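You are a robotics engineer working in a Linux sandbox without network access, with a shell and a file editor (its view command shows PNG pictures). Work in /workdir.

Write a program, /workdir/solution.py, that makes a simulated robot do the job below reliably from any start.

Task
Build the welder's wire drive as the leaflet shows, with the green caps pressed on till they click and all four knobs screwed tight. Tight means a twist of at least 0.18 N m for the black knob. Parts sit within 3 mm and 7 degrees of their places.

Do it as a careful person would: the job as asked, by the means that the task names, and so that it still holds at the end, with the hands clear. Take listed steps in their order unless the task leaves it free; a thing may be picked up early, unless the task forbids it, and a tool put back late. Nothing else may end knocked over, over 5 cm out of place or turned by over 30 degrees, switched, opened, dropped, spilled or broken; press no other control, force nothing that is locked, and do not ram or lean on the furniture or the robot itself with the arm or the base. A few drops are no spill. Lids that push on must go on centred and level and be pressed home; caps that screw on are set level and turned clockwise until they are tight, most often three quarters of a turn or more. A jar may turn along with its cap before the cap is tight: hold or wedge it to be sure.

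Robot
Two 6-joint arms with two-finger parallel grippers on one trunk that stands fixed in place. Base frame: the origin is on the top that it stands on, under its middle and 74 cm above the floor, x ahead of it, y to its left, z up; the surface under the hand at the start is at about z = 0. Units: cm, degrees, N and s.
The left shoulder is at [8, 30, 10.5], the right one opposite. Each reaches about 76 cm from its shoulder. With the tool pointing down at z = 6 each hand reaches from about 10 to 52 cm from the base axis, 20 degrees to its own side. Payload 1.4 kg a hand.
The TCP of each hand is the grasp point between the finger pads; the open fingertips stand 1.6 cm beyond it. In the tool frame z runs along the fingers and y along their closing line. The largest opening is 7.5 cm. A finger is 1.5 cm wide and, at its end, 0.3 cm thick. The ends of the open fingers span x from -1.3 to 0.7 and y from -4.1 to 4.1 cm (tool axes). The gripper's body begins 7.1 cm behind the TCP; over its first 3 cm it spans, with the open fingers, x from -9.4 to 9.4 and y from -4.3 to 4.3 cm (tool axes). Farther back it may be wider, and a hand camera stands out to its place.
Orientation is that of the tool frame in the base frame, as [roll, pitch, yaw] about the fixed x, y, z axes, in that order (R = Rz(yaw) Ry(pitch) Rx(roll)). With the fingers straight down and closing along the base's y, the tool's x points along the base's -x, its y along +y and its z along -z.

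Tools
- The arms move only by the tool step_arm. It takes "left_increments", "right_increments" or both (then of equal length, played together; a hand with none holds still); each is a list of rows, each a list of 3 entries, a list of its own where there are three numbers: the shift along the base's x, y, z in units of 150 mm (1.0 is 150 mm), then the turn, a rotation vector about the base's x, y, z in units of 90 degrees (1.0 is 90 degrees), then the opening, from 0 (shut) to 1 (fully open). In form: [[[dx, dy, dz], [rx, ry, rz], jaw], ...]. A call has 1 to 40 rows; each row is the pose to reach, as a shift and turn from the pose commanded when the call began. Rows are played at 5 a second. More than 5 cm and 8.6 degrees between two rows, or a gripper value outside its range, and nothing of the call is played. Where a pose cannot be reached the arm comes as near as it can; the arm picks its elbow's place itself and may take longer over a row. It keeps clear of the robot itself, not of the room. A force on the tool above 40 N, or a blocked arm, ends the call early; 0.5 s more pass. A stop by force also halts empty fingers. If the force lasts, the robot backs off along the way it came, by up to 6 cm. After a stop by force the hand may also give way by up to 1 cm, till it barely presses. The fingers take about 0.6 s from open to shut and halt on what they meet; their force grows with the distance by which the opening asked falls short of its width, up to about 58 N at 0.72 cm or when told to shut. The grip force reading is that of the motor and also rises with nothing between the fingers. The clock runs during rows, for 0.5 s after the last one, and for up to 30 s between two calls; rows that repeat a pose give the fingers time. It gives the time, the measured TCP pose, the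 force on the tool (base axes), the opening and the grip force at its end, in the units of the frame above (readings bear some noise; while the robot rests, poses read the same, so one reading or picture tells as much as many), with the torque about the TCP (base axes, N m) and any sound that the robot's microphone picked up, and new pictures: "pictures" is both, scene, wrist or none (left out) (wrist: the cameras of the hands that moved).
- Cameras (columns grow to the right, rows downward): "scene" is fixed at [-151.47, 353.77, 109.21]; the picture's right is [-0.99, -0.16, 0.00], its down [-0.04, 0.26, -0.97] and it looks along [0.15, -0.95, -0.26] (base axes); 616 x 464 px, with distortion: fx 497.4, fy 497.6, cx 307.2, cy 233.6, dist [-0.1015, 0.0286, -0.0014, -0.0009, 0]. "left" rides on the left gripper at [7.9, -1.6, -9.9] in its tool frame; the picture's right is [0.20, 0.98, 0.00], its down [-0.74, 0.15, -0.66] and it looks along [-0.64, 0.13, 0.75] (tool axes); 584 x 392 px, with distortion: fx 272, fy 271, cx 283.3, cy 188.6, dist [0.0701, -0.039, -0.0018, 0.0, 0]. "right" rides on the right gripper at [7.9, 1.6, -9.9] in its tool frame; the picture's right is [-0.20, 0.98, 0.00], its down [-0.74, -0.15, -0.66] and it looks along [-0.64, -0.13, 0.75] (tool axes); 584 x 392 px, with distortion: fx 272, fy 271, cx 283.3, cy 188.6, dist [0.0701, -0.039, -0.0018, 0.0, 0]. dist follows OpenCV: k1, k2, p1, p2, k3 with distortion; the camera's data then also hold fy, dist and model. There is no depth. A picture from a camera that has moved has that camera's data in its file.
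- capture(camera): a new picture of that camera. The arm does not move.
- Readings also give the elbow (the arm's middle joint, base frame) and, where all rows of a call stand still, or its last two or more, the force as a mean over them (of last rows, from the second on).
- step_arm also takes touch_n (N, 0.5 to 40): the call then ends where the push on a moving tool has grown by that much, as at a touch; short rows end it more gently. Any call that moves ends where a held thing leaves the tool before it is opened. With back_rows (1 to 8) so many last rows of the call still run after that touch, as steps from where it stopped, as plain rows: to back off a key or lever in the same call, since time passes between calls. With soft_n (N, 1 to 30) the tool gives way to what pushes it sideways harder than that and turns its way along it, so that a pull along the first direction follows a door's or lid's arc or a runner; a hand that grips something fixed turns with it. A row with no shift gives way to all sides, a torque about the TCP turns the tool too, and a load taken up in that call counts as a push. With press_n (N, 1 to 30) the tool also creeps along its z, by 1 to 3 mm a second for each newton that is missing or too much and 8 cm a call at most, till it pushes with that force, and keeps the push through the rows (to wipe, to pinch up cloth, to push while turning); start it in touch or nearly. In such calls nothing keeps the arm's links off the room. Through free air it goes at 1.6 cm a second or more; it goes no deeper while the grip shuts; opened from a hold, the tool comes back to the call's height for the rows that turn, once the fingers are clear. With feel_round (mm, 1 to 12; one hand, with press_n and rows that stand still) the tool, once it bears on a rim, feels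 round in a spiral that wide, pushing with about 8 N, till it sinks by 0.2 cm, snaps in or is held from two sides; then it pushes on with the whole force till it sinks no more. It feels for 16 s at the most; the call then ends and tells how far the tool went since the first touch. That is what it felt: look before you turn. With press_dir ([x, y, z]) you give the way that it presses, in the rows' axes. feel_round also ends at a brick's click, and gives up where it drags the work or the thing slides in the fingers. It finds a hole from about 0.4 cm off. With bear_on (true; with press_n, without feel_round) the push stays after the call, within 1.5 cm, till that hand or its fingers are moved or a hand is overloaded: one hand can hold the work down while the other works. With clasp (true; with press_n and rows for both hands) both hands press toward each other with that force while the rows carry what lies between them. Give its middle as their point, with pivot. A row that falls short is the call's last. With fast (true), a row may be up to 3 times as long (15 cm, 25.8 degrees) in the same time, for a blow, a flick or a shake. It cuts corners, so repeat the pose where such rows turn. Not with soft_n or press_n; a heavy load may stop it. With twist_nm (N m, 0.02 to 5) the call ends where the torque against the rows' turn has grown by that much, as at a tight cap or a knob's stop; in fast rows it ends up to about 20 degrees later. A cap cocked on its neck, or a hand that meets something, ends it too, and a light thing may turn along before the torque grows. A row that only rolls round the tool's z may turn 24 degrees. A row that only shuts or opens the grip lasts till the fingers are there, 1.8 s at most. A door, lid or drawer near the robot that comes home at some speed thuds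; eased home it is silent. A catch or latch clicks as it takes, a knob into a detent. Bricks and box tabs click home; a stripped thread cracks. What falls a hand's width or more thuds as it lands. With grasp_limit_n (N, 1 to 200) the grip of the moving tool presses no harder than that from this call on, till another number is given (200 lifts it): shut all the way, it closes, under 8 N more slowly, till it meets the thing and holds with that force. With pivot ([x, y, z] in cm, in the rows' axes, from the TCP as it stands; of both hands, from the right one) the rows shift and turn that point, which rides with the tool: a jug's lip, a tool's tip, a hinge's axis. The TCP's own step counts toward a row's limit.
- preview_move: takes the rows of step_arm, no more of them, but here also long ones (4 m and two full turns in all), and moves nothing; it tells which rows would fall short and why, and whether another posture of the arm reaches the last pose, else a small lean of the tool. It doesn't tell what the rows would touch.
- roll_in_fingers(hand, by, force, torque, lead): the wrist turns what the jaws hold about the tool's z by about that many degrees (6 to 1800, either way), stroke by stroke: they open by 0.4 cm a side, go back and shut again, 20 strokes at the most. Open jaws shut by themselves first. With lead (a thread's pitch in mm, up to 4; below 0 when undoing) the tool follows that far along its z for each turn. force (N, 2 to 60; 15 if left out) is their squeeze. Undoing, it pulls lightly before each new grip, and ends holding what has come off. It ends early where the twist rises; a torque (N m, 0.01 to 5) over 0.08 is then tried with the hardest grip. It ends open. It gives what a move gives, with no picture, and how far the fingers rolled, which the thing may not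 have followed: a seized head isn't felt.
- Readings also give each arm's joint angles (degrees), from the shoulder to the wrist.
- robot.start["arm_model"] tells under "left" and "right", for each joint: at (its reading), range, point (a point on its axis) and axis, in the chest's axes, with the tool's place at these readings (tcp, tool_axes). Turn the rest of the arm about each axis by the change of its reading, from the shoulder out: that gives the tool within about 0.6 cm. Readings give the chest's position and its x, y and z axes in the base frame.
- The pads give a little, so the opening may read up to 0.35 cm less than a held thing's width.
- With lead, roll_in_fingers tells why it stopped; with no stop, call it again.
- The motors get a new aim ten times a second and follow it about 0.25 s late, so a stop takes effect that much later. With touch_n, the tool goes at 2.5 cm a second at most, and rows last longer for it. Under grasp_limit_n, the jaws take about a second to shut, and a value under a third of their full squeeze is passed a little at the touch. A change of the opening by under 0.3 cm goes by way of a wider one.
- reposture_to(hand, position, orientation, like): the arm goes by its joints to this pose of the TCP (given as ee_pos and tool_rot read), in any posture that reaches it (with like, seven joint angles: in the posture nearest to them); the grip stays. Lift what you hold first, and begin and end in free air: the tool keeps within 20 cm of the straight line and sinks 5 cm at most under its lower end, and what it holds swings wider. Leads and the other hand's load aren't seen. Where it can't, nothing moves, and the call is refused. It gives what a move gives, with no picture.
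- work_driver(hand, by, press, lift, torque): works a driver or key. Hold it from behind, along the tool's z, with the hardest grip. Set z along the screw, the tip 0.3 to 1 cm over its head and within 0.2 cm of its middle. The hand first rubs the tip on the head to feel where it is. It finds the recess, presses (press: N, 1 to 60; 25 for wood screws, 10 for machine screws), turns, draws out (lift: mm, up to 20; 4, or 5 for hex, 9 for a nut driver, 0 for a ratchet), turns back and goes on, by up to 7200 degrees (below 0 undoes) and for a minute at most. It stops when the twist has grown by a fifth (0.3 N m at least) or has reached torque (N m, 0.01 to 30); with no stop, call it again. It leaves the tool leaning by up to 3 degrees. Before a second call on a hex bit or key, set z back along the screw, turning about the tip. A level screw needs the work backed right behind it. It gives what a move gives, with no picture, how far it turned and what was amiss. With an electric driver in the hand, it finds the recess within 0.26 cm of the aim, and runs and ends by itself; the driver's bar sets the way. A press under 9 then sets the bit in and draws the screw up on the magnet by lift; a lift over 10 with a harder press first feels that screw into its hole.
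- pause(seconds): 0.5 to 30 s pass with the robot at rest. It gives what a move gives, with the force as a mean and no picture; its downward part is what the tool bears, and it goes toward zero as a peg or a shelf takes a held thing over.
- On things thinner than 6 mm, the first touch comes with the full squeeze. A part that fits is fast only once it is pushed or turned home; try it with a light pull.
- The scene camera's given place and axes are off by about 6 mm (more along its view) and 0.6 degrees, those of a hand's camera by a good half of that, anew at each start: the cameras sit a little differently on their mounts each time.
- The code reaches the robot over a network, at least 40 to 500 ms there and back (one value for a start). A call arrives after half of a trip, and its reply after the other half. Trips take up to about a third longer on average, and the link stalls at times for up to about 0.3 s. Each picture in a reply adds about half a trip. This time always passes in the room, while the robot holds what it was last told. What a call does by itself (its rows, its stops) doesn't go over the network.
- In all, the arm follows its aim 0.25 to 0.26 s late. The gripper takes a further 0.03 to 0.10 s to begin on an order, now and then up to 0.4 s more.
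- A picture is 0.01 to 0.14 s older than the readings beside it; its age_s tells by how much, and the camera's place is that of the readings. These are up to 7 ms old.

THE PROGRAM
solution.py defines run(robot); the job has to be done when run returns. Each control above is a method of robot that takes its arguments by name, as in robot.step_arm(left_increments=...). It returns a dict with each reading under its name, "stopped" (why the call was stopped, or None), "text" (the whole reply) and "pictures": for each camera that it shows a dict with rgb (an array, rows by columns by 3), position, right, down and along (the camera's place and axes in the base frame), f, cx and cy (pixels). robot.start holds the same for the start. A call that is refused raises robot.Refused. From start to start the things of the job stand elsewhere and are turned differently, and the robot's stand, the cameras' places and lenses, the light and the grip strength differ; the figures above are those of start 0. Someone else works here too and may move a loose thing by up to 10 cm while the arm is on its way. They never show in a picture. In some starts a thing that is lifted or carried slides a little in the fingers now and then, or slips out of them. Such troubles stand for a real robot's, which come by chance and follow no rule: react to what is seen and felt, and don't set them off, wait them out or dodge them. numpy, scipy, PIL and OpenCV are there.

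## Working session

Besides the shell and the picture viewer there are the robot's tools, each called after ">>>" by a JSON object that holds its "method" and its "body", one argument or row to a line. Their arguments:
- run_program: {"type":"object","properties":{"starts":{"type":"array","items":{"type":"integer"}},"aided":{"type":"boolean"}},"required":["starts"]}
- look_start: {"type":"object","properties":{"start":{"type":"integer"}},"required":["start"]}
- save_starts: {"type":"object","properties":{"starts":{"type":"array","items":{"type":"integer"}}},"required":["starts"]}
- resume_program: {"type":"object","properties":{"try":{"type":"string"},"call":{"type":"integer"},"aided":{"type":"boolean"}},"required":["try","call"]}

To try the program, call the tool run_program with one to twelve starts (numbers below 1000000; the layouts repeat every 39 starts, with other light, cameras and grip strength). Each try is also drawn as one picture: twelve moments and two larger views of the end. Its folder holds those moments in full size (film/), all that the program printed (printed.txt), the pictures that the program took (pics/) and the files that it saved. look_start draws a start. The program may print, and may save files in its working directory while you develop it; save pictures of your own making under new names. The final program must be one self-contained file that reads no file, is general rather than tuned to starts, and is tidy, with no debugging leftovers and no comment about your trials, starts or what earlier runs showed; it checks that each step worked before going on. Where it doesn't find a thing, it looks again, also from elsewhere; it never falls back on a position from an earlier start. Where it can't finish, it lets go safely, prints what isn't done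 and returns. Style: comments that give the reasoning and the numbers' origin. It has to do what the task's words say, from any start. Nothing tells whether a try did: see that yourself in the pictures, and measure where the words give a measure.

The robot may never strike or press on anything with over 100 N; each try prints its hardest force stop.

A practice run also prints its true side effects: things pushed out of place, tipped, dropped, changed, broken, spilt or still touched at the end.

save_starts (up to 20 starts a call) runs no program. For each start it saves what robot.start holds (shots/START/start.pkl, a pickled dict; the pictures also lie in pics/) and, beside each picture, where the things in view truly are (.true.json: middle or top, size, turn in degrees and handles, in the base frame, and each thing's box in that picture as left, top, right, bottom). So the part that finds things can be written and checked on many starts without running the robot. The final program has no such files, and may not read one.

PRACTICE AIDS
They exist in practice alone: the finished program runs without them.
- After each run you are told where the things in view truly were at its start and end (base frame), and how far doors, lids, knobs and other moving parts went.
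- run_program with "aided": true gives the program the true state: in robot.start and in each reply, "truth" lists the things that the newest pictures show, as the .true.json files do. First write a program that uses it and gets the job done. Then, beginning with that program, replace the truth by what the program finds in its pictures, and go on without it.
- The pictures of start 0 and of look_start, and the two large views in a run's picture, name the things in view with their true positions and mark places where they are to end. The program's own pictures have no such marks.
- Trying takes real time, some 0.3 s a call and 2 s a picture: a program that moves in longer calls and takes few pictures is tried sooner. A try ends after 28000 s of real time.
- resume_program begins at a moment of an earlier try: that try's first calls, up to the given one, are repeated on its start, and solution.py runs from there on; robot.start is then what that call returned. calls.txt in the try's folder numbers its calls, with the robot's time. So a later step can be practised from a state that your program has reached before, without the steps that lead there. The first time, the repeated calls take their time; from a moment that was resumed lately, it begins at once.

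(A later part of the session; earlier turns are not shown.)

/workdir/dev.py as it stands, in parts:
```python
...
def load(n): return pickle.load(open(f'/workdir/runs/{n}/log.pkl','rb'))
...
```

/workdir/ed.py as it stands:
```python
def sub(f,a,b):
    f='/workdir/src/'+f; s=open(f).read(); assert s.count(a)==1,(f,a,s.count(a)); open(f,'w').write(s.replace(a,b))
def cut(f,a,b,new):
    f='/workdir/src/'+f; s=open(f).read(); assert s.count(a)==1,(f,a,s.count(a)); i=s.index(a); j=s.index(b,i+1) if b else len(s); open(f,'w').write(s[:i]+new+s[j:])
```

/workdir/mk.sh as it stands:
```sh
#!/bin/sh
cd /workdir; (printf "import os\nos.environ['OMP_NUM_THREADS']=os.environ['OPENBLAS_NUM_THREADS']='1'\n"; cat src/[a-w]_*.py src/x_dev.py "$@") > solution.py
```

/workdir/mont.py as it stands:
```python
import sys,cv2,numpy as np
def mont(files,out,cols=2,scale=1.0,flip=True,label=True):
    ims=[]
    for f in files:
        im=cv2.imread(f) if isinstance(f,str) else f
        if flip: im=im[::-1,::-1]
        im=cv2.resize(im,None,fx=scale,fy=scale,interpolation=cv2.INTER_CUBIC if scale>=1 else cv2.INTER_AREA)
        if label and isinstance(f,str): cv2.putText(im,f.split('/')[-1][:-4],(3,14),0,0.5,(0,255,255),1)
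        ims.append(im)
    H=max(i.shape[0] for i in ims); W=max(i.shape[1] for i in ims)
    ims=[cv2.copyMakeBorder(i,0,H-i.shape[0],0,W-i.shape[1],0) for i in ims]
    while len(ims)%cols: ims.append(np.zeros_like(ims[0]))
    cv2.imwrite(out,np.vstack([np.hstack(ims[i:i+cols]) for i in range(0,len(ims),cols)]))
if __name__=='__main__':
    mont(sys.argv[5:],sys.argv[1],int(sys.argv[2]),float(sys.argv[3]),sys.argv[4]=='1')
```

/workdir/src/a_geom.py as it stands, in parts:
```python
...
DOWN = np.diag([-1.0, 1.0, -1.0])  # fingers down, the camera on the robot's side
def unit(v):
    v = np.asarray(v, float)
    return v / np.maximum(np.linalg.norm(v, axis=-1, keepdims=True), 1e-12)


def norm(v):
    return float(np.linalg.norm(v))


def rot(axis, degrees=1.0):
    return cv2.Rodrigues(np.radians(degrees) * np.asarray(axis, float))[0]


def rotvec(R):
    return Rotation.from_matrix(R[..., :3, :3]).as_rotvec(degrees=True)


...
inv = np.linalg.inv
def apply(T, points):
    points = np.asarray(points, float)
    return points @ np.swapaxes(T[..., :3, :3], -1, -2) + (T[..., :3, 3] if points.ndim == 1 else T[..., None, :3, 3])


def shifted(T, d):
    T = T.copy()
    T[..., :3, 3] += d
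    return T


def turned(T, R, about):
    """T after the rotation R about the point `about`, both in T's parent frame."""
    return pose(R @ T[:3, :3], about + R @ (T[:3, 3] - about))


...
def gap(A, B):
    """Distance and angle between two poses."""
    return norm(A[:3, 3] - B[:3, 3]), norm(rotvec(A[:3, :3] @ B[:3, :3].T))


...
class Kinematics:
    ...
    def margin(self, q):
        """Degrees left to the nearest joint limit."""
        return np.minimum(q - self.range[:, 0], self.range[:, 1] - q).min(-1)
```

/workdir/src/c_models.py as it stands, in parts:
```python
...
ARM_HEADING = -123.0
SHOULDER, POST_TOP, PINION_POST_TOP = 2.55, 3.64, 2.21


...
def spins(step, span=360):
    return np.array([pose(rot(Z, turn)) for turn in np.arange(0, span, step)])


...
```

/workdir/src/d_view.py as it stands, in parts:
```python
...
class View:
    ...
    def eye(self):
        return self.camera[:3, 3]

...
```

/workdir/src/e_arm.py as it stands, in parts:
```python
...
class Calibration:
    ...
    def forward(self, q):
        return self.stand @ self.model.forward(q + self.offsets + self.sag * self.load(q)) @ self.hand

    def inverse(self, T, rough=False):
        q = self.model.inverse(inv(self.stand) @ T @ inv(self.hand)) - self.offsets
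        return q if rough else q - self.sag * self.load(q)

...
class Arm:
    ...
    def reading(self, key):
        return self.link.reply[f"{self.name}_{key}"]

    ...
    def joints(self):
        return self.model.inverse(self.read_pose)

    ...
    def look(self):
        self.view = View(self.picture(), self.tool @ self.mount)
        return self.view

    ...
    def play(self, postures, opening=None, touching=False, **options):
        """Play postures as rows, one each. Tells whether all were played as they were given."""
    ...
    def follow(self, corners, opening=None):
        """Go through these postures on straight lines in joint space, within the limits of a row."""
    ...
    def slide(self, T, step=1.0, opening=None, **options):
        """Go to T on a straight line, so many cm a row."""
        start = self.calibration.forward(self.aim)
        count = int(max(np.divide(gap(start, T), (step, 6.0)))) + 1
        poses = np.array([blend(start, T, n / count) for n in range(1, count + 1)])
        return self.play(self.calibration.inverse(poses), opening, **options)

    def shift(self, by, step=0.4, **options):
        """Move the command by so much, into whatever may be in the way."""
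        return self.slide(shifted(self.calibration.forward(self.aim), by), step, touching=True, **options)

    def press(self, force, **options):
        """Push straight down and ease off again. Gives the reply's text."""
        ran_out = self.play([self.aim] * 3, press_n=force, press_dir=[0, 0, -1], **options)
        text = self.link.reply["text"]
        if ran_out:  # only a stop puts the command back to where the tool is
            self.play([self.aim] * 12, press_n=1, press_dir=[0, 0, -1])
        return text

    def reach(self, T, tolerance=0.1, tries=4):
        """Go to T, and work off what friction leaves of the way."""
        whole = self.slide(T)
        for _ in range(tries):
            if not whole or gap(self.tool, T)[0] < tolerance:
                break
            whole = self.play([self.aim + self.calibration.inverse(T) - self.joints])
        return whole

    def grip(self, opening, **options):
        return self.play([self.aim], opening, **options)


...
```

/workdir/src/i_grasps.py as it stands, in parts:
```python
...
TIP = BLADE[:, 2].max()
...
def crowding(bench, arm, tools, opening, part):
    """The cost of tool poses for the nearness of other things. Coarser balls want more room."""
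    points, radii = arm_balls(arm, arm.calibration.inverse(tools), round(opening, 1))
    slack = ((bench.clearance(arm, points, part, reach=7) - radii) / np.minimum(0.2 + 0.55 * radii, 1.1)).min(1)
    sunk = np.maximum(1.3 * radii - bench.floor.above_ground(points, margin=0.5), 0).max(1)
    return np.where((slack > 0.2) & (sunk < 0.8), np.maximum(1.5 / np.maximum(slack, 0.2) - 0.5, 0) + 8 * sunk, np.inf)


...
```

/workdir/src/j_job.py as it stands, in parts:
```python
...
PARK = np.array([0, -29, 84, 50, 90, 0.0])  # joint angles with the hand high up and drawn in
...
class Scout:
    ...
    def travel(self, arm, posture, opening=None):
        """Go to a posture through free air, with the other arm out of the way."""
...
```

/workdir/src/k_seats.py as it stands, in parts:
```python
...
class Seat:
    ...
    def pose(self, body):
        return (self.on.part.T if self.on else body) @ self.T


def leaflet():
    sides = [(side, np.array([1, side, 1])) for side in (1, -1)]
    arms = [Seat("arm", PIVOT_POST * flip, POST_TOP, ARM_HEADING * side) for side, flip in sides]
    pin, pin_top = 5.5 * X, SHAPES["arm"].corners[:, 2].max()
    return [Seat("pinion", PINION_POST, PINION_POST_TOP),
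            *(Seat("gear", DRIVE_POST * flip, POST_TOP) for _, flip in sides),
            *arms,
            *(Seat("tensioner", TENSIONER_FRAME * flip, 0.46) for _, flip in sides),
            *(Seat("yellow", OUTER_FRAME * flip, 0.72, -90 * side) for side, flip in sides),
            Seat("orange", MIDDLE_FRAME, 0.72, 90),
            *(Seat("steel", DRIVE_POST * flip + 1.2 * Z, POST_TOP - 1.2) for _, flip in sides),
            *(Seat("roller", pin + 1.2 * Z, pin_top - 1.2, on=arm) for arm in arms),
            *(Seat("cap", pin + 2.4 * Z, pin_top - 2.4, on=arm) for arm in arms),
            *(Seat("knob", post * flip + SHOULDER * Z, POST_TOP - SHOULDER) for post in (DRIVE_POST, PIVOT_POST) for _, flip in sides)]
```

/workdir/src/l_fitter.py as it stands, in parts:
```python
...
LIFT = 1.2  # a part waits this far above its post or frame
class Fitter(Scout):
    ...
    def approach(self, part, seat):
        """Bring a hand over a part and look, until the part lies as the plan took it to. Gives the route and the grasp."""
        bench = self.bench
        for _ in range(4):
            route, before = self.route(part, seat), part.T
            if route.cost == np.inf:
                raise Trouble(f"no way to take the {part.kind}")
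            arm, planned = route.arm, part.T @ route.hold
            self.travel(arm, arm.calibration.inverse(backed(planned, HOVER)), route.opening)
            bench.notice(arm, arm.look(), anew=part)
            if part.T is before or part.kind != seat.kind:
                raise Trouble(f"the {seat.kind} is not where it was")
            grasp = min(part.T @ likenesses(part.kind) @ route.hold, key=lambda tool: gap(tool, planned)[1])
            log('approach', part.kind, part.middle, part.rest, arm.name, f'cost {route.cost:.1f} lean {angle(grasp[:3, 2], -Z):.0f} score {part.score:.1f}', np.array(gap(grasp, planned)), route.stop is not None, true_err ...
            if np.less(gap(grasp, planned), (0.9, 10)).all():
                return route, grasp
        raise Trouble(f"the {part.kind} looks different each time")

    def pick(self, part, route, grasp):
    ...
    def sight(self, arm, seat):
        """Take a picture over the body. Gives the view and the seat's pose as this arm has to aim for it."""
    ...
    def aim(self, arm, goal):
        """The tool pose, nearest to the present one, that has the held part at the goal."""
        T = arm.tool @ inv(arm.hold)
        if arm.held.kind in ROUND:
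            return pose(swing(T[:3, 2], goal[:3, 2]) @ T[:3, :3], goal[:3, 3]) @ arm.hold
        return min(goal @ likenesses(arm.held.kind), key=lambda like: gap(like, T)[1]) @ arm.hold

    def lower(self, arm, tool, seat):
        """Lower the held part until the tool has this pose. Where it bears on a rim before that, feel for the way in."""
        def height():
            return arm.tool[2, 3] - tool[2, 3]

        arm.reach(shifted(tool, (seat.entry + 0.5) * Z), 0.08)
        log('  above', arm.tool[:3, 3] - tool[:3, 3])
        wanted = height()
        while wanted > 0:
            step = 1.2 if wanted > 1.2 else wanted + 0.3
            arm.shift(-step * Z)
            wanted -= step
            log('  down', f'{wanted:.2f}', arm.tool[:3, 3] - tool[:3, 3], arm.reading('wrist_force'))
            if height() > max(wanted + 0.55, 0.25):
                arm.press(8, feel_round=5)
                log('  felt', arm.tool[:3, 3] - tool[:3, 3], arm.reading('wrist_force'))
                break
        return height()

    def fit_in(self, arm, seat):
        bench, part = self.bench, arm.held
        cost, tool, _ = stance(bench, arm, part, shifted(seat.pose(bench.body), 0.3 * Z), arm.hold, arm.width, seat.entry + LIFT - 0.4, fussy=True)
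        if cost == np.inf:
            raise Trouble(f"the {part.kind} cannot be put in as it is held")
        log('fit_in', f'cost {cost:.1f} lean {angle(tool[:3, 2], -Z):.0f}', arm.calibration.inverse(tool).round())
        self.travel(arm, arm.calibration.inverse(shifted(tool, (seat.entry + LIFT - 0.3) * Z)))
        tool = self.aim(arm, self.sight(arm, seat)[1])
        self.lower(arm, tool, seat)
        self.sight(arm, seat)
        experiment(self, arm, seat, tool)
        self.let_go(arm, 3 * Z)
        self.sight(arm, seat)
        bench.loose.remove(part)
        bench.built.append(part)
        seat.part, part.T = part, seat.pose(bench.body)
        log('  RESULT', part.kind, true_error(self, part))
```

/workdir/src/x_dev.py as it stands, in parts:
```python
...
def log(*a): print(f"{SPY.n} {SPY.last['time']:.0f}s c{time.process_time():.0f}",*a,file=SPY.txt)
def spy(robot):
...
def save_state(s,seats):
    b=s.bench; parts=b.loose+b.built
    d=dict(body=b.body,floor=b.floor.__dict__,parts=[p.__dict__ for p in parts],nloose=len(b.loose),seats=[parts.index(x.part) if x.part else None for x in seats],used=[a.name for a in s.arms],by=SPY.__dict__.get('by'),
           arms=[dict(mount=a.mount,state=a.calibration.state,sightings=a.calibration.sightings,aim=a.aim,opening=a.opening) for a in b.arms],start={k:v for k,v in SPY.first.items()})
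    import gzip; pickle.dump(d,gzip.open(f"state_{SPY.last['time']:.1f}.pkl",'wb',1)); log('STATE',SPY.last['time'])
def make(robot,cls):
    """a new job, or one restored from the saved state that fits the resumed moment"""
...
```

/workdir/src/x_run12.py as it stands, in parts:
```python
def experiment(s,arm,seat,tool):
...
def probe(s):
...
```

```bash
cd /workdir && python3 - <<'E'
from ed import *
sub('c_models.py','SHOULDER, POST_TOP, PINION_POST_TOP = 2.55, 3.64, 2.21','SHOULDER, POST_TOP, PINION_POST_TOP = 2.55, 3.64, 2.21\nTHREAD_START = 3.05  # a knob slips down to this height before its thread bites')
sub('k_seats.py','''post * flip + SHOULDER * Z, POST_TOP - SHOULDER)''','''post * flip + THREAD_START * Z, POST_TOP - THREAD_START)''')
cut('e_arm.py','    def press(self','    def reach(','''    def feel(self, force):
        """Push down and feel round for a way in. Tells whether the tool sank; if not, its command is left far down."""
        self.play([self.aim] * 3, press_n=force, press_dir=[0, 0, -1], feel_round=5)
        return "it sank" in self.link.reply["text"]

''')
cut('l_fitter.py','    def lower(self','    def fit_in(','''    def lower(self, arm, tool, seat):
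        """Lower the held part until the tool has this pose. Where it bears on a rim before that, feel for the way in."""
        def height():
            return arm.tool[2, 3] - tool[2, 3]

        arm.reach(shifted(tool, (seat.entry + 0.4) * Z), 0.06, 5)
        log('  above', arm.tool[:3, 3] - tool[:3, 3])
        wanted, feels = height(), 0
        while wanted > 0:
            step = 1.2 if wanted > 1.0 else wanted + 0.4
            arm.shift(-step * Z)
            wanted -= step
            log('  down', f'{wanted:.2f}', arm.tool[:3, 3] - tool[:3, 3], arm.reading('wrist_force'))
            if height() > max(wanted + 0.55, 0.28):
                feels += 1
                if feels > 3 or not arm.feel(8):
                    return False
                log('  felt', arm.tool[:3, 3] - tool[:3, 3], arm.reading('wrist_force'), rotvec(arm.tool @ inv(tool)))
                wanted = max(height(), 0.01)
                arm.slide(pose(tool[:3, :3], arm.tool[:3, 3]), touching=True)
        return True

''')
sub('l_fitter.py','''        tool = self.aim(arm, self.sight(arm, seat)[1])
        self.lower(arm, tool, seat)
''','''        for _ in range(4):
            tool = self.aim(arm, self.sight(arm, seat)[1])
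            if self.lower(arm, tool, seat):
                break
            arm.shift(3 * Z, 1)
            arm.reach(shifted(tool, (seat.entry + LIFT) * Z), 0.3)
''')
sub('l_fitter.py','''        experiment(self, arm, seat, tool)
''','')
E
cat > src/x_run13.py <<'E'
def strokes(bench,arms,seat):
    opts=[]; c=seat.pose(bench.body)[:3,3]+(0.6+TIP)*Z
    for arm in arms:
        for lean in (0,2,4,6):
            tools=pose(rot(unit(np.cross(c-arm.base,Z)),lean),c)@spins(-8,-360)@pose(DOWN)
            ok=(arm.model.margin(arm.calibration.inverse(shifted(tools,.3*Z)))>3)
            cr=crowding(bench,arm,tools,3.6,seat.part)<np.inf; log(arm.name,lean,''.join('.#c'[int(a)+int(a and not b)] for a,b in zip(ok,cr))); ok&=cr
            order=np.roll(np.arange(len(ok)),-np.argmin(ok))
            run=max(np.split(order,np.flatnonzero(~ok[order])),key=len)[1:]
            opts.append((len(run)*(1-lean/8),arm,tools[run]))
    return max(opts,key=lambda o:o[0])[1:]
def tighten(s,seat,F,strip):
    arm,tools=strokes(s.bench,s.arms,seat); log('stroke',arm.name,len(tools)*8)
    def st(tag,tool): log('  ',tag,arm.tool[:3,3]-tool[:3,3],rotvec(arm.tool@inv(tool)).round(1),'J6',arm.joints[5].round(1),'F',arm.reading('wrist_force'),arm.reading('torque'),'w',arm.width,arm.reading('finger_force'))
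    def tr():
        arm.look(); c=apply(pose(None,(31.75,SPY.by,6.25)),seat.T[:3,3]); log('        ',[(t['centre'],t['foot_top_z'],t['yaw'],t['tilt']) for t in SPY.truth if 'knob' in t['name'] and norm(t['centre']-c)<3])
    s.travel(arm,arm.calibration.inverse(shifted(tools[0],2.2*Z)),3.7); s.sight(arm,seat); tr(); dz=0.2
    for k in range(12):
        T=shifted(tools,dz*Z); arm.reach(T[0],.1); arm.grip(0,grasp_limit_n=F); st('gripped',T[0])
        whole=arm.play(arm.calibration.inverse(shifted(T,-.6*Z)),touching=True,twist_nm=.15); st('turned',T[-1]); tr()
        n=min(range(len(T)),key=lambda n:gap(T[n],arm.tool)[1])
        if not whole: break
        arm.slide(T[n],touching=True); arm.grip(3.7); st('open',T[n]); dz=max(dz-.06,-.25); arm.play(arm.calibration.inverse(T[n::-1])); st('back',T[0]); tr()
    arm.grip(3.7); arm.slide(T[n]); arm.play(arm.calibration.inverse(T[n::-1])); arm.reach(T[0],.1); tr(); a=0
    for F,N in ((15,6),(40,strip)):
        arm.grip(0,grasp_limit_n=F,touching=True)
        for k in range(N):
            a+=3; P=turned(T[0],rot(Z,-a),T[0][:3,3]); arm.play([arm.calibration.inverse(P)]*3,touching=True); st(f'F{F} a{a}',P)
            if k%2: tr()
            if 'crack' in s.link.reply['text']: break
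    arm.grip(3.7); arm.shift(2.5*Z,1); arm.play([arm.aim]); tr()
def run(robot):
    s,seats=make(robot,Fitter)
    try:
        for seat,F,strip in ((seats[19],15,20),(seats[17],25,2)):
            part=min((p for p in s.bench.loose if p.kind==seat.kind),key=lambda p:s.route(p,seat).cost+3*p.failures)
            route,grasp=s.approach(part,seat); s.pick(part,route,grasp); s.fit_in(route.arm,seat); save_state(s,seats)
            tighten(s,seat,F,strip)
    except Exception: log(traceback.format_exc()); print('EXC')
E
./mk.sh src/x_run13.py
```

```text
(no output)
```

>>> {"method": "resume_program", "body": {
  "try": "013_start9",
  "call": 161,
  "aided": true
}}

```text
start 9: the program ran to its end; ended at 604 s after 215 calls; force stops 0; side effects: none; picture: runs/014_start9/film.png
truly, at the start (base frame, cm): blue pressure arm middle [41.6, 16.2, 2.6], turned 34.0 degrees; red tensioner middle [46.0, -5.5, 1.0], turned -14.0 degrees; yellow wire guide middle [51.9, 12.1, 1.4], turned -52.0 degrees; grooved steel roller middle [40.6, -46.9, 1.5], turned 97.0 degrees; blue pressure arm middle [43.4, -31.7, 2.6], turned -54.0 degrees; red tensioner middle [52.0, -45.5, 1.0], turned -21.0 degrees; orange middle guide middle [39.8, -53.6, 1.4], turned 77.0 degrees; black knob middle [49.2, 27.2, 0.9], turned -48.0 degrees; drive parts board middle [34.5, -40.0, 0.5], turned -90.0 degrees; wire drive body middle [33.5, -15.0, 4.9], turned -90.0 degrees; contact tip box middle [53.5, 40.0, 1.4], turned -90.0 degrees; drive parts board middle [34.5, 10.0, 0.5], turned -90.0 degrees; leaflet middle [61.8, -16.0, 13.3], turned -87.0 degrees; gas nozzle box middle [61.5, 40.0, 1.8], turned -90.0 degrees; drive roller box middle [69.5, 40.0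, 1.6], turned -90.0 degrees; orange spatter blanket middle [24.5, 58.9, 2.3], its own corners [[22.6, 60.0, 0.1], [19.7, 45.6, 2.7], [24.0, 57.9, 6.7], [31.9, 74.5, 0.6]], 24% lying open
truly, at the end (base frame, cm): white drive gear middle [15.1, 18.0, 0.6], turned -166.0 degrees; grooved steel roller middle [35.7, 1.2, 1.5], turned 124.0 degrees; blue pressure arm middle [41.6, 16.2, 2.6], turned 34.0 degrees; red tensioner middle [46.0, -5.5, 1.0], turned -14.0 degrees; yellow wire guide middle [51.9, 12.1, 1.4], turned -52.0 degrees; white drive gear middle [29.3, -18.7, 6.8], turned -90.0 degrees; grooved steel roller middle [29.2, -18.6, 8.0], turned 159.0 degrees; blue pressure arm middle [34.3, -21.0, 7.9], turned 123.0 degrees; black pressure roller middle [32.7, -18.5, 8.0], turned 76.0 degrees; brass pinion middle [18.6, 6.6, 1.2], turned -135.0 degrees; green axle cap middle [50.5, 20.7, 0.8], turned -88.0 degrees; black knob middle [49.2, 27.2, 0.9], turned -48.0 degrees; green axle cap middle [32.7, -18.5, 9.4], turned -31.0 degrees; black knob middle [35.7, -23.2, 9.5], turned 120.0 degrees; black knob middle [29.3, -18.6, 10.3], turned 76.0 degrees; wire drive body middle [33.4, -15.0, 4.9], turned -90.0 degrees
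truly, parts that move: brown carton left bottom flap turns from 90 (shut) to 0 (open) degrees: 0 at the start, 0 to 0 on the way, 0 at the end; brown carton left wall turns from 90 (shut) to 0 (open) degrees: 2 at the start, 2 to 2 on the way, 2 at the end; brown carton left top flap turns from 90 (shut) to 0 (open) degrees: 0 at the start, 0 to 0 on the way, 0 at the end; brown carton back top flap turns from 90 (shut) to 0 (open) degrees: 0 at the start, 0 to 0 on the way, 0 at the end; brown carton back wall turns from 90 (shut) to 0 (open) degrees: 178 at the start, 178 to 178 on the way, 178 at the end; brown carton back bottom flap turns from 90 (shut) to 0 (open) degrees: 0 at the start, 0 to 0 on the way, 0 at the end
```

```bash
cd /workdir && cat runs/014_start9/log.txt | sed 's/  */ /g' | cut -c1-190
```

```text
2 292s c2 approach knob [ 22.7 -47.82 2.26] 0 right cost 2.5 lean 4 score 11.5 [0.22 2.64] False TRUE [ 0.14 0.19 -0.46] tilt 0 yaw 42.0
7 297s c2 at grasp [-0.06 -0. 0.06]
10 301s c2 hold w 2.57 sup 0.55 [ 0.05 -0.01 0.17] [ 0.18 0.28 -4.6 ]
10 301s c2 fit_in cost 0.3 lean 0 [ 23. 5. 101. 72. 92. -92.]
12 305s c2 hold w 2.57 sup 0.49 [-0.02 0.01 0.01] [-0.66 -0.93 -0.27]
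12 305s c2 body sup 0.57 [-0.01 0.06 0.05] [-0.14 -0.05 0.17]
12 305s c2 part [-0.26 -0.16 1.78] tilt 1.3 TRUE [ 0.07 -0.06 -0.08] tilt 2 yaw 153.0
18 310s c3 above [-0.04 -0.01 0.99]
19 311s c3 down -0.40 [ 0.04 -0.04 0.15] [0.7, 0.2, 4.1]
20 311s c3 hold w 2.54 sup 0.50 [-0. -0.01 0.01] [ 0.76 -2.82 -1.89]
20 311s c3 body sup 0.58 [ 0.03 0. -0.01] [-0.01 -0.12 0.01]
20 311s c3 part [0.02 0.06 0.19] tilt 2.6 TRUE [ 0.02 -0.05 -0.19] tilt 0 yaw 154.0
24 315s c3 body sup 0.52 [-0.04 0.01 0.05] [-0.05 -0.18 0.04]
24 315s c3 RESULT knob TRUE [-0.07 0.01 -0. ] tilt 0 yaw 154.0
24 315s c3 STATE 314.8
24 315s c3 right 0 ##############..............#################
24 315s c3 right 2 ##############..............#################
24 315s c3 right 4 ##############..............#################
24 315s c3 right 6 ##############..............#################
24 315s c3 left 0 .............................................
24 315s c3 left 2 .............................................
24 315s c3 left 4 .............................................
24 315s c3 left 6 .............................................
24 315s c3 stroke right 248
26 317s c3 body sup 0.53 [ 0.05 -0.05 0.12] [-0.24 -0.18 -0.1 ]
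27 317s c4 [([35.7, -23.2, 10.2], [9.3, 11.1], 154.0, 0)]
31 322s c4 gripped [0.01 0.01 0.08] [0.2 0.1 0.4] J6 -115.3 F [-1.4, -0.4, -0.6] [-0.03, -0.04, 0.01] w 2.57 14.9
32 332s c4 turned [-0.04 0.05 -0.09] [-0. -0.2 0.7] J6 109.1 F [-1.6, 0.1, 2.3] [-0.13, -0.07, 0.08] w 2.54 15.4
33 332s c4 [([35.7, -23.2, 10.2], [9.3, 11.1], -86.0, 0)]
35 334s c4 open [-0.02 -0. -0.08] [-0. -0.2 0.4] J6 109.3 F [-1.0, -0.1, -0.7] [-0.01, 0.02, 0.0] w 3.65 0.0
36 341s c4 back [ 0.11 0.12 -0.16] [ 0. -0.1 0.2] J6 -114.8 F [3.8, 2.6, 0.6] [-0.07, 0.01, -0.04] w 3.65 0.0
37 341s c4 [([35.7, -23.2, 10.2], [9.3, 11.1], -86.0, 0)]
42 346s c4 gripped [ 0.02 0. -0.01] [ 0.1 -0.2 -0.1] J6 -114.7 F [1.1, 1.0, 0.1] [-0.02, 0.07, 0.0] w 2.57 15.1
43 353s c4 turned [ 0.01 0.08 -0.15] [ 0.1 -0.2 0.7] J6 109.1 F [2.0, 0.7, 3.6] [-0.09, -0.09, 0.04] w 2.57 15.0
44 353s c4 [([35.7, -23.2, 10.1], [9.2, 11.0], 34.0, 0)]
46 355s c4 open [-0.01 0.02 -0.14] [ 0.1 -0.1 0.5] J6 109.2 F [0.1, -0.4, 0.0] [-0.01, -0.02, 0.02] w 3.65 0.1
47 361s c4 back [ 0.02 0.07 -0.05] [0.1 0.1 0.1] J6 -114.8 F [1.4, 1.3, 0.9] [-0.03, 0.05, -0.09] w 3.65 0.0
48 361s c4 [([35.7, -23.2, 10.1], [9.2, 11.0], 34.0, 0)]
51 365s c4 gripped [ 0.04 -0. -0.1 ] [-0.1 -0. 0.2] J6 -115.0 F [-0.7, -0.2, -0.2] [0.03, -0.13, 0.03] w 2.57 15.4
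52 372s c4 turned [-0. -0. -0.24] [ 0.2 -0.4 0.6] J6 109.0 F [0.7, 0.4, 2.7] [-0.17, -0.04, 0.03] w 2.57 14.9
53 372s c4 [([35.7, -23.2, 10.0], [9.1, 10.9], 154.0, 0)]
55 373s c4 open [-0.03 0.03 -0.22] [ 0.1 -0.3 0.4] J6 109.3 F [-1.4, 0.1, -1.0] [0.0, -0.04, 0.02] w 3.65 0.1
56 380s c4 back [0.03 0.06 0.11] [ 0.1 0.1 -0. ] J6 -114.7 F [3.3, 1.7, 1.8] [0.01, 0.03, -0.06] w 3.65 0.0
57 380s c4 [([35.7, -23.2, 10.0], [9.1, 10.9], 154.0, 0)]
60 384s c4 gripped [-0.05 0. -0.07] [ 0.2 -0. 0.1] J6 -114.9 F [0.3, 1.3, 0.8] [-0.07, -0.02, -0.03] w 2.54 14.9
61 392s c4 turned [-0.04 -0.07 -0.19] [-0.1 -0.1 0.5] J6 109.1 F [2.8, 0.2, 3.8] [-0.18, -0.08, 0.06] w 2.54 14.9
62 392s c4 [([35.7, -23.2, 9.9], [9.0, 10.8], -87.0, 0)]
64 394s c4 open [-0.02 -0.11 -0.19] [-0.2 0.1 0.2] J6 109.4 F [-1.1, 0.2, -0.8] [0.01, 0.01, 0.01] w 3.65 0.0
65 401s c4 back [-0.04 0.06 -0.05] [0. 0.1 0.1] J6 -114.7 F [3.2, 1.8, 1.7] [-0.02, 0.0, -0.01] w 3.65 0.0
66 401s c4 [([35.7, -23.2, 9.9], [9.0, 10.8], -87.0, 0)]
69 404s c4 gripped [ 0. -0.05 -0.09] [ 0.2 -0. -0. ] J6 -115.0 F [0.5, 0.0, 0.1] [-0.12, 0.1, -0.01] w 2.54 15.1
70 411s c4 turned [-0.02 0.02 -0.21] [ 0.1 -0.5 0.3] J6 109.4 F [2.0, 0.5, 3.2] [-0.07, 0.11, 0.04] w 2.54 15.5
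71 411s c4 [([35.7, -23.2, 9.8], [8.9, 10.7], 34.0, 0)]
73 413s c4 open [-0.04 0.02 -0.2 ] [-0.1 -0.1 0.1] J6 109.7 F [0.1, -1.2, -1.4] [-0.01, -0.01, 0.06] w 3.65 0.0
74 420s c4 back [ 0.03 -0.03 0.01] [ 0. 0.3 -0. ] J6 -114.9 F [-0.4, -0.1, 0.5] [0.0, -0.01, -0.03] w 3.65 0.1
75 420s c4 [([35.7, -23.2, 9.8], [8.9, 10.7], 34.0, 0)]
77 422s c4 gripped [ 0.01 -0.03 0. ] [ 0.2 0.1 -0. ] J6 -114.9 F [-0.8, 0.3, -0.7] [-0.06, 0.12, 0.02] w 2.54 15.3
78 430s c4 turned [-0.03 0.03 -0.13] [-0.1 -0.6 0.2] J6 109.6 F [2.7, 0.4, 5.1] [-0.09, 0.13, 0.03] w 2.54 15.5
79 430s c5 [([35.7, -23.2, 9.7], [8.8, 10.6], 154.0, 0)]
81 432s c5 open [-0.05 0.03 -0.09] [-0.2 0. -0. ] J6 109.9 F [-0.4, 0.0, -0.8] [-0.02, -0.02, 0.01] w 3.65 0.0
82 439s c5 back [-0.06 0.11 -0.16] [ 0.1 0.2 -0. ] J6 -114.6 F [-2.9, 0.4, -1.2] [-0.04, -0.06, -0.05] w 3.65 0.1
83 439s c5 [([35.7, -23.2, 9.7], [8.8, 10.6], 155.0, 0)]
87 443s c5 gripped [ 0.06 -0.04 0.1 ] [-0.1 -0. -0.1] J6 -114.7 F [1.3, 1.2, 0.6] [-0.06, 0.02, 0.0] w 2.57 14.6
88 451s c5 turned [ 0.01 0.04 -0.05] [ 0.2 -0.3 0.5] J6 109.1 F [1.6, 0.2, 4.5] [-0.14, 0.0, 0.06] w 2.57 14.2
89 451s c5 [([35.7, -23.2, 9.7], [8.8, 10.6], -86.0, 0)]
91 453s c5 open [-0.01 0.04 -0.05] [ 0.1 -0.1 0.3] J6 109.4 F [-1.0, -0.4, -1.2] [0.03, -0.05, 0.03] w 3.65 0.0
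92 460s c5 back [-0.06 0.15 0. ] [ 0.1 0.3 -0. ] J6 -114.5 F [-1.4, -1.7, -1.6] [0.02, -0.03, -0.02] w 3.65 0.0
93 460s c5 [([35.7, -23.2, 9.7], [8.8, 10.6], -86.0, 0)]
95 462s c5 gripped [-0.06 0.03 0.04] [ 0.1 0.1 -0. ] J6 -114.7 F [1.9, 0.3, 0.6] [-0.1, 0.08, 0.0] w 2.54 14.8
96 470s c5 turned [-0.04 0.01 -0.14] [ 0. -0.4 0.2] J6 109.5 F [2.7, -0.4, 3.7] [-0.14, -0.05, 0.05] w 2.54 15.2
97 470s c5 [([35.7, -23.2, 9.6], [8.7, 10.5], 34.0, 0)]
99 472s c5 open [-0.08 0.07 0.01] [-0.2 0. 0.3] J6 109.6 F [-2.0, -1.4, -0.3] [0.04, -0.05, 0.03] w 3.65 0.1
100 479s c5 back [ 0.08 0.15 -0.04] [ 0.1 0.1 -0. ] J6 -114.6 F [1.2, 0.8, 2.4] [-0.05, 0.07, -0.03] w 3.65 0.0
101 479s c5 [([35.7, -23.2, 9.6], [8.7, 10.5], 34.0, 0)]
106 483s c5 gripped [-0. 0.03 0.03] [ 0. -0.4 -0. ] J6 -114.6 F [1.2, -0.9, -0.4] [0.01, -0.06, 0.01] w 2.57 15.5
107 494s c5 >> stopped in row 31 (right hand): the torque grew by the amount asked; the commanded pose is now the measured one | 
107 494s c5 turned [-0.04 0.03 -0.1 ] [ 0.1 -0.2 0.8] J6 108.9 F [-0.3, -0.7, -0.1] [-0.06, -0.08, 0.03] w 2.54 15.0
108 494s c5 [([35.7, -23.2, 9.5], [8.6, 10.4], 154.0, 0)]
114 504s c5 [([35.7, -23.2, 9.5], [8.6, 10.4], 154.0, 0)]
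116 507s c5 F15 a3 [-0.02 0.06 -0.07] [-0. -0.2 1.1] J6 -112.5 F [-0.5, -0.5, -1.0] [-0.03, 0.03, 0.04] w 2.54 15.4
117 508s c5 F15 a6 [-0.03 0.07 -0.07] [-0. -0.3 1.1] J6 -109.3 F [-1.1, -1.7, -0.8] [0.0, -0.12, 0.08] w 2.54 15.1
118 508s c5 [([35.7, -23.2, 9.5], [8.6, 10.4], 149.0, 0)]
119 509s c5 F15 a9 [-0.03 0.07 -0.07] [ 0. -0.3 1.3] J6 -106.4 F [-0.4, -0.2, 0.3] [-0.05, 0.01, 0.12] w 2.54 14.9
120 510s c5 F15 a12 [-0.04 0.07 -0.07] [-0. -0.3 1.8] J6 -103.8 F [-0.7, -0.8, 0.0] [0.01, 0.08, 0.14] w 2.54 15.5
121 510s c5 [([35.7, -23.2, 9.5], [8.6, 10.4], 144.0, 0)]
122 512s c5 F15 a15 [-0.03 0. -0.08] [ 0.1 -0.4 2. ] J6 -101.0 F [-1.2, -0.7, -0.4] [-0.08, 0.07, 0.14] w 2.54 15.6
123 513s c5 F15 a18 [-0.02 0.03 -0.08] [-0.1 -0. 1.7] J6 -97.5 F [-0.8, 0.2, 0.2] [-0.11, 0.09, 0.15] w 2.54 15.2
124 513s c5 [([35.7, -23.2, 9.5], [8.6, 10.4], 139.0, 0)]
126 516s c5 F40 a21 [-0.02 0.06 -0.07] [-0.2 -0.1 2.4] J6 -95.1 F [1.2, -0.9, 0.2] [-0.09, 0.38, 0.19] w 2.52 37.7
127 517s c5 F40 a24 [-0.01 0.06 -0.07] [-0.3 -0.1 2.4] J6 -92.0 F [-0.2, -0.3, 0.2] [-0.05, -0.14, 0.29] w 2.52 37.0
128 517s c5 [([35.7, -23.2, 9.5], [8.6, 10.4], 134.0, 0)]
129 518s c5 F40 a27 [-0.01 -0.01 -0.08] [-0.2 -0.1 2.8] J6 -89.5 F [-0.3, -1.4, -0.3] [-0.14, 0.37, 0.27] w 2.52 37.4
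130 519s c5 F40 a30 [ 0. -0.02 -0.09] [-0.2 -0.1 3.1] J6 -86.9 F [-0.2, -0.9, -0.5] [0.05, -0.04, 0.41] w 2.52 37.5
131 519s c5 [([35.7, -23.2, 9.5], [8.6, 10.4], 129.0, 0)]
132 520s c5 F40 a33 [ 0.01 -0.02 -0.07] [-0.3 0.2 3.1] J6 -83.9 F [-0.4, -1.1, 0.2] [-0.1, 0.16, 0.35] w 2.52 37.2
133 522s c5 F40 a36 [ 0.01 -0.03 -0.07] [-0.4 0.3 3.3] J6 -81.1 F [-2.7, -1.1, -0.2] [0.04, -0.32, 0.47] w 2.54 33.4
134 522s c6 [([35.7, -23.2, 9.5], [8.6, 10.4], 124.0, 0)]
135 524s c6 F40 a39 [ 0.01 -0.04 -0.07] [-0.5 0.4 3.7] J6 -78.6 F [-0.6, -0.7, 0.1] [-0.03, 0.23, 0.36] w 2.54 34.1
136 525s c6 F40 a42 [ 0.01 -0. -0.08] [-0.3 0.1 3.6] J6 -75.5 F [-1.0, -1.7, -0.9] [-0.02, -0.18, 0.48] w 2.57 34.5
137 525s c6 [([35.7, -23.2, 9.5], [8.6, 10.4], 123.0, 0)]
138 526s c6 F40 a45 [-0. 0.03 -0.11] [-0.2 -0. 3.9] J6 -72.9 F [0.0, -0.2, -0.4] [-0.14, 0.31, 0.35] w 2.57 35.1
139 527s c6 F40 a48 [-0.01 0.1 -0.11] [-0.2 -0. 3.5] J6 -69.5 F [-0.3, -0.1, 0.3] [-0.09, 0.33, 0.32] w 2.59 35.2
140 527s c6 [([35.7, -23.2, 9.5], [8.6, 10.4], 122.0, 0)]
141 528s c6 F40 a51 [ 0. 0.05 -0.11] [-0.2 0.1 3.2] J6 -66.5 F [0.0, -0.8, -0.5] [-0.07, 0.33, 0.28] w 2.57 35.3
142 530s c6 F40 a54 [ 0.01 -0.02 -0.1 ] [-0. -0.1 2.6] J6 -63.2 F [-0.1, 0.0, 0.0] [-0.17, 0.29, 0.22] w 2.57 34.7
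143 530s c6 [([35.7, -23.2, 9.5], [8.6, 10.4], 122.0, 0)]
144 531s c6 F40 a57 [ 0.01 -0.06 -0.11] [-0.4 0.1 2.4] J6 -60.2 F [0.0, -0.5, 0.6] [-0.09, 0.1, 0.22] w 2.54 33.5
145 532s c6 F40 a60 [ 0.02 -0.01 -0.13] [-0.2 -0.3 2.3] J6 -57.2 F [-0.3, -0.3, -0.2] [-0.12, 0.25, 0.19] w 2.52 33.0
146 532s c6 [([35.7, -23.2, 9.5], [8.6, 10.4], 122.0, 0)]
147 533s c6 F40 a63 [ 0.02 0.03 -0.12] [-0.2 -0. 2.8] J6 -54.9 F [0.3, -0.8, 0.2] [-0.06, 0.23, 0.25] w 2.52 31.5
148 534s c6 F40 a66 [ 0.04 0.04 -0.13] [-0.2 -0.1 3.5] J6 -52.8 F [-0.4, 0.1, 0.0] [-0.16, 0.03, 0.34] w 2.52 31.9
149 534s c6 [([35.7, -23.2, 9.5], [8.6, 10.4], 122.0, 0)]
150 536s c6 F40 a69 [ 0.04 -0. -0.13] [-0.2 -0. 3.9] J6 -50.4 F [0.7, -1.4, -0.1] [-0.02, 0.34, 0.41] w 2.52 33.1
151 537s c6 F40 a72 [ 0.04 -0.01 -0.14] [-0.1 -0.3 4.6] J6 -48.3 F [-0.4, 0.4, -0.1] [-0.04, 0.21, 0.5] w 2.54 33.9
152 537s c6 [([35.7, -23.2, 9.5], [8.6, 10.4], 121.0, 0)]
153 538s c6 F40 a75 [ 0.02 -0.05 -0.13] [-0.2 -0.2 3.8] J6 -44.9 F [1.0, -0.5, 0.3] [0.13, 0.45, 0.37] w 2.57 35.1
154 539s c6 F40 a78 [ 0.01 -0.06 -0.13] [-0.3 -0. 3.6] J6 -42.0 F [2.8, 0.2, 1.1] [-0.06, 0.21, 0.38] w 2.59 34.9
155 539s c6 [([35.7, -23.2, 9.5], [8.6, 10.4], 121.0, 0)]
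159 542s c6 [([35.7, -23.2, 9.5], [8.6, 10.4], 120.0, 0)]
161 548s c7 approach knob [ 28.92 -30.9 2.22] 0 right cost 2.8 lean 3 score 10.9 [0.36 5.95] False TRUE [ 0.04 -0.04 -0.42] tilt 0 yaw -53.0
165 552s c7 at grasp [0.01 0.03 0.06]
168 556s c7 hold w 2.52 sup 0.48 [-0.17 -0.01 0.15] [-0.52 0.04 4.8 ]
168 556s c7 fit_in cost 0.5 lean 7 [ 42. -8. 115. 70. 100. -97.]
170 563s c7 hold w 2.52 sup 0.46 [-0.01 -0. -0.01] [ 0.07 -0.8 0.5 ]
170 563s c7 body sup 0.50 [-0.03 0.09 -0.02] [ 0.07 -0.13 0.2 ]
170 563s c7 part [-0.13 -0.34 1.59] tilt 1.1 TRUE [ 0.06 -0.02 -0.09] tilt 4 yaw 154.0
176 568s c7 above [-0.02 -0.07 0.9 ]
177 570s c7 down -0.40 [ 0.01 -0.04 0.15] [-1.3, -0.5, 4.0]
178 570s c7 hold w 2.52 sup 0.48 [ 0.09 0.01 -0.13] [-0.84 -3.59 3.72]
178 570s c7 body sup 0.52 [-0.01 -0.01 -0.05] [ 0.07 -0.02 -0.12]
178 570s c7 part [-0.02 0.04 0.32] tilt 3.7 TRUE [ 0.02 0.02 -0.22] tilt 0 yaw 155.0
182 573s c8 body sup 0.47 [-0.03 0.04 0.01] [-0.18 -0.06 0. ]
182 573s c8 RESULT knob TRUE [-0.07 0. 0.1 ] tilt 0 yaw 155.0
182 573s c8 STATE 573.3
182 573s c8 right 0 #############..............##################
182 573s c8 right 2 #############..............##################
182 573s c8 right 4 #############..............##################
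182 573s c8 right 6 #############..............##################
182 573s c8 left 0 .............................................
182 573s c8 left 2 .............................................
182 573s c8 left 4 .............................................
182 573s c8 left 6 .............................................
182 573s c8 stroke right 248
184 576s c8 body sup 0.50 [ 0. -0.01 -0.03] [ 0.09 0.03 -0.06]
185 576s c8 [([29.3, -18.6, 10.3], [9.4, 11.2], 155.0, 0)]
188 579s c8 gripped [ 0.02 -0.02 0.01] [ 0.5 0.2 -0.1] J6 -107.8 F [-2.1, -0.4, -0.5] [0.0, -0.01, -0.03] w 2.54 21.4
189 582s c8 >> stopped in row 9 (right hand): the torque grew by the amount asked; the commanded pose is now the measured one | 
189 582s c8 turned [-0.01 -0.04 -0.05] [ 1.1 -0.1 -176.8] J6 -51.8 F [1.1, 0.1, 0.7] [0.02, -0.04, 0.0] w 2.54 27.4
190 582s c8 [([29.3, -18.6, 10.3], [9.4, 11.2], 99.0, 0)]
197 589s c8 [([29.3, -18.6, 10.3], [9.4, 11.2], 99.0, 0)]
199 592s c8 F15 a3 [0.07 0.01 0.01] [ 0.3 -0.1 0.6] J6 -105.1 F [0.9, 1.3, 0.5] [0.03, -0.07, 0.05] w 2.57 14.9
200 593s c8 F15 a6 [ 0.06 0.01 -0.01] [ 0.3 -0.2 1. ] J6 -102.4 F [-0.8, -0.3, -0.8] [-0.03, 0.03, 0.04] w 2.57 15.3
201 593s c8 [([29.3, -18.6, 10.3], [9.4, 11.2], 95.0, 0)]
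202 594s c8 F15 a9 [ 0.07 -0.02 -0.02] [ 0.3 -0.1 0.5] J6 -98.9 F [-1.2, 0.0, -0.3] [-0.06, -0.11, 0.02] w 2.57 15.2
203 595s c8 F15 a12 [ 0.07 -0.02 -0.01] [ 0.2 -0. 0.7] J6 -96.0 F [-2.0, -0.6, -0.7] [-0.08, 0.0, 0.05] w 2.57 14.9
204 595s c8 [([29.3, -18.6, 10.3], [9.4, 11.2], 88.0, 0)]
205 597s c8 F15 a15 [ 0.05 0. -0.01] [0.3 0.1 0.8] J6 -93.0 F [-0.1, 0.1, 0.2] [-0.1, 0.1, 0.03] w 2.57 15.7
206 598s c8 F15 a18 [ 0.04 0.02 -0.02] [0.3 0.1 0.9] J6 -90.0 F [0.0, -0.3, -0.2] [-0.01, -0.02, 0.01] w 2.57 15.2
207 598s c8 [([29.3, -18.6, 10.3], [9.4, 11.2], 82.0, 0)]
209 600s c8 F40 a21 [ 0.02 0.02 -0.01] [ 0.4 -0. 0.7] J6 -86.8 F [0.4, -0.8, -0.2] [-0.1, 0.11, 0.03] w 2.52 36.2
210 601s c8 F40 a24 [ 0.03 -0.02 -0.03] [ 0.4 -0.1 0.8] J6 -84.0 F [-0.5, -0.5, 0.0] [-0.17, 0.24, 0.04] w 2.52 37.0
211 601s c8 [([29.3, -18.6, 10.3], [9.4, 11.2], 76.0, 0)]
215 604s c8 [([29.3, -18.6, 10.3], [9.4, 11.2], 76.0, 0)]
```

```bash
cd /workdir && cat > src/x_probe.py <<'E'
def run(robot):
    s=Scout(spy(robot))
    for a in s.bench.arms: a.follow([a.aim-20*np.eye(6)[1],PARK],3.5)
    arm=s.bench.arms[0]; rng=np.random.default_rng(int(abs(robot.start['left_ee_pos'][2])*100)); out=[]; S=arm.model.forward(arm.aim)
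    while len(out)<200:
        h=rng.uniform(-110,110); R=rot(Z,h); T=pose(R@rot(Y,rng.uniform(-15,35))@rot(X,rng.normal(0,8))@DOWN@rot(Z,rng.uniform(-115,115)),arm.model.base+R@(rng.uniform(7,19),0,rng.uniform(1,14)))
        if len(out)>150: T[:2,3]=rng.uniform(2,16),rng.uniform(-16,12)
        q=arm.model.inverse(T)
        if arm.model.margin(q)<3: continue
        rows=[[((U[:3,3]-S[:3,3])/15).tolist(),(rotvec(U[:3,:3]@S[:3,:3].T)/90).tolist(),.7] for U in arm.model.forward(np.array([np.r_[q[0]/2,-15,90,60,90,q[5]/2],np.r_[q[0],0,100,70,90,q[5]],q]))]
        try: t=robot.preview_move(right_increments=rows)['text']
        except Exception as e: t='EXC '+str(e)
        out.append((q,t))
    pickle.dump(out,open('probe.pkl','wb'))
E
./mk.sh src/x_probe.py
```

```text
(no output)
```

>>> {"method": "run_program", "body": {
  "starts": [2,8],
  "aided": true
}}

```text
start 2: the program ran to its end; ended at 23 s after 202 calls; force stops 0; side effects: none; picture: runs/015_start2/film.png
truly, at the start (base frame, cm): white drive gear middle [17.4, -11.5, 0.6], turned -53.0 degrees; grooved steel roller middle [49.2, 6.4, 0.6], turned 134.0 degrees; blue pressure arm middle [47.9, -14.9, 2.6], turned -70.0 degrees; yellow wire guide middle [39.7, -12.3, 2.3], turned -14.0 degrees; white drive gear middle [17.1, -28.2, 0.6], turned -51.0 degrees; grooved steel roller middle [51.7, -71.3, 0.6], turned 163.0 degrees; yellow wire guide middle [48.6, -46.4, 0.6], turned -19.0 degrees; brass pinion middle [48.1, -5.9, 2.1], turned -36.0 degrees; black knob middle [48.6, -26.2, 0.9], turned -103.0 degrees; wire drive body middle [33.5, -35.0, 4.9], turned -90.0 degrees; contact tip box middle [53.5, 20.0, 1.4], turned -90.0 degrees; orange spatter blanket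 middle [24.5, 38.9, 2.3], its own corners [[22.6, 40.0, 0.1], [19.7, 25.6, 2.7], [24.0, 37.9, 6.7], [31.9, 54.5, 0.6]], 24% lying open; leaflet middle [62.5, -35.0, 13.3], turned -90.0 degrees; drive parts board middle [34.5, -10.0, 0.5], turned -90.0 degrees; gas nozzle box middle [61.5, 20.0, 1.8], turned -90.0 degrees; blanket weight middle [32.4, 58.5, 2.3], turned -90.0 degrees
truly, at the end (base frame, cm): white drive gear middle [17.4, -11.5, 0.6], turned -53.0 degrees; grooved steel roller middle [49.2, 6.4, 0.6], turned 134.0 degrees; white drive gear middle [17.1, -28.2, 0.6], turned -51.0 degrees; brass pinion middle [48.1, -5.9, 2.1], turned -36.0 degrees; wire drive body middle [33.5, -35.0, 4.9], turned -90.0 degrees; orange spatter blanket middle [24.5, 38.9, 2.3], its own corners [[22.6, 40.0, 0.1], [19.7, 25.6, 2.7], [24.0, 37.9, 6.7], [31.9, 54.5, 0.6]], 24% lying open; contact tip box middle [53.5, 20.0, 1.4], turned -90.0 degrees; leaflet middle [62.5, -35.0, 13.3], turned -90.0 degrees

start 8: the program ran to its end; ended at 59 s after 202 calls; force stops 0; side effects: none; picture: runs/015_start8/film.png
truly, at the start (base frame, cm): white drive gear middle [28.6, 18.9, 1.5], turned -164.0 degrees; grooved steel roller middle [39.3, 15.0, 1.5], turned 39.0 degrees; blue pressure arm middle [18.1, 39.2, 1.7], turned 101.0 degrees; black pressure roller middle [40.5, 40.7, 0.6], turned 135.0 degrees; yellow wire guide middle [30.7, 39.9, 1.4], turned 169.0 degrees; white drive gear middle [51.7, -39.2, 0.6], turned -8.0 degrees; grooved steel roller middle [47.2, -15.1, 1.5], turned -89.0 degrees; brass pinion middle [37.2, 32.1, 2.1], turned 116.0 degrees; orange middle guide middle [41.9, -37.4, 0.6], turned 179.0 degrees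; green axle cap middle [47.6, 14.1, 1.6], turned 14.0 degrees; green axle cap middle [46.2, -6.6, 0.7], turned 97.0 degrees; drive parts board middle [34.5, 25.0, 0.5], turned -90.0 degrees; drive parts board middle [34.5, -25.0, 0.5], turned -90.0 degrees; red tape gun middle [50.9, -50.0, 2.9], turned 0.0 degrees; contact tip box middle [53.5, 55.0, 1.4], turned -90.0 degrees; wire drive body middle [33.5, 0.0, 4.9], turned -90.0 degrees
truly, at the end (base frame, cm): white drive gear middle [28.6, 18.9, 1.5], turned -164.0 degrees; grooved steel roller middle [39.3, 15.0, 1.5], turned 39.0 degrees; blue pressure arm middle [18.1, 39.2, 1.7], turned 101.0 degrees; black pressure roller middle [40.5, 40.7, 0.6], turned 135.0 degrees; yellow wire guide middle [30.7, 39.9, 1.4], turned 169.0 degrees; brass pinion middle [37.2, 32.1, 2.1], turned 116.0 degrees; green axle cap middle [47.6, 14.1, 1.6], turned 14.0 degrees; drive parts board middle [34.5, 25.0, 0.5], turned -90.0 degrees; drive parts board middle [34.5, -25.0, 0.5], turned -90.0 degrees
```

```bash
cd /workdir && cat > t25.py <<'E'
from dev import *
import re,collections
P=[x for r in ('015_start2','015_start8') for x in pickle.load(open(f'runs/{r}/probe.pkl','rb'))]
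C=collections.Counter(re.sub(r'-?[\d.]+','#',t)[:420] for q,t in P)
for t,n in C.most_common(8): print(n,repr(t))
print([t for q,t in P if 'body' in t][:2])
E
python3 t25.py
```

```text
246 'every row is in reach'
53 "right hand would fall short: row # (row #: the arm would meet the robot's body; short by # cm and # degrees; no clear posture reaches the last pose from here)"
44 "right hand would fall short: row # (row #: the arm would meet the robot's body; short by # cm and # degrees; no clear posture reaches the last pose from here; it does with the tool turned by [#, #, #] degrees about the base axes)"
12 "right hand would fall short: row #, # (row #: the arm would meet the robot's body; short by # cm and # degrees; another posture of the arm reaches the last pose)"
11 "right hand would fall short: row #, # (row #: the arm would meet the robot's body; short by # cm and # degrees; no clear posture reaches the last pose from here; it does with the tool turned by [#, #, #] degrees about the base axes)"
9 "right hand would fall short: row #, # (row #: the arm would meet the robot's body; short by # cm and # degrees; no clear posture reaches the last pose from here)"
8 'right hand would fall short: row #, # (row #: joint # at its end (# is at the shoulder); short by # cm and # degrees; another posture of the arm reaches the last pose)'
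4 'right hand would fall short: row # (row #: joint # at its end (# is at the shoulder); short by # cm and # degrees; another posture of the arm reaches the last pose)'
["right hand would fall short: row 3 (row 3: the arm would meet the robot's body; short by 2.9 cm and 3.0 degrees; no clear posture reaches the last pose from here)", "right hand would fall short: row 3 (row 3: the arm would meet the robot's body; short by 4.6 cm and 10.0 degrees; no clear posture reaches the last pose from here)"]
```

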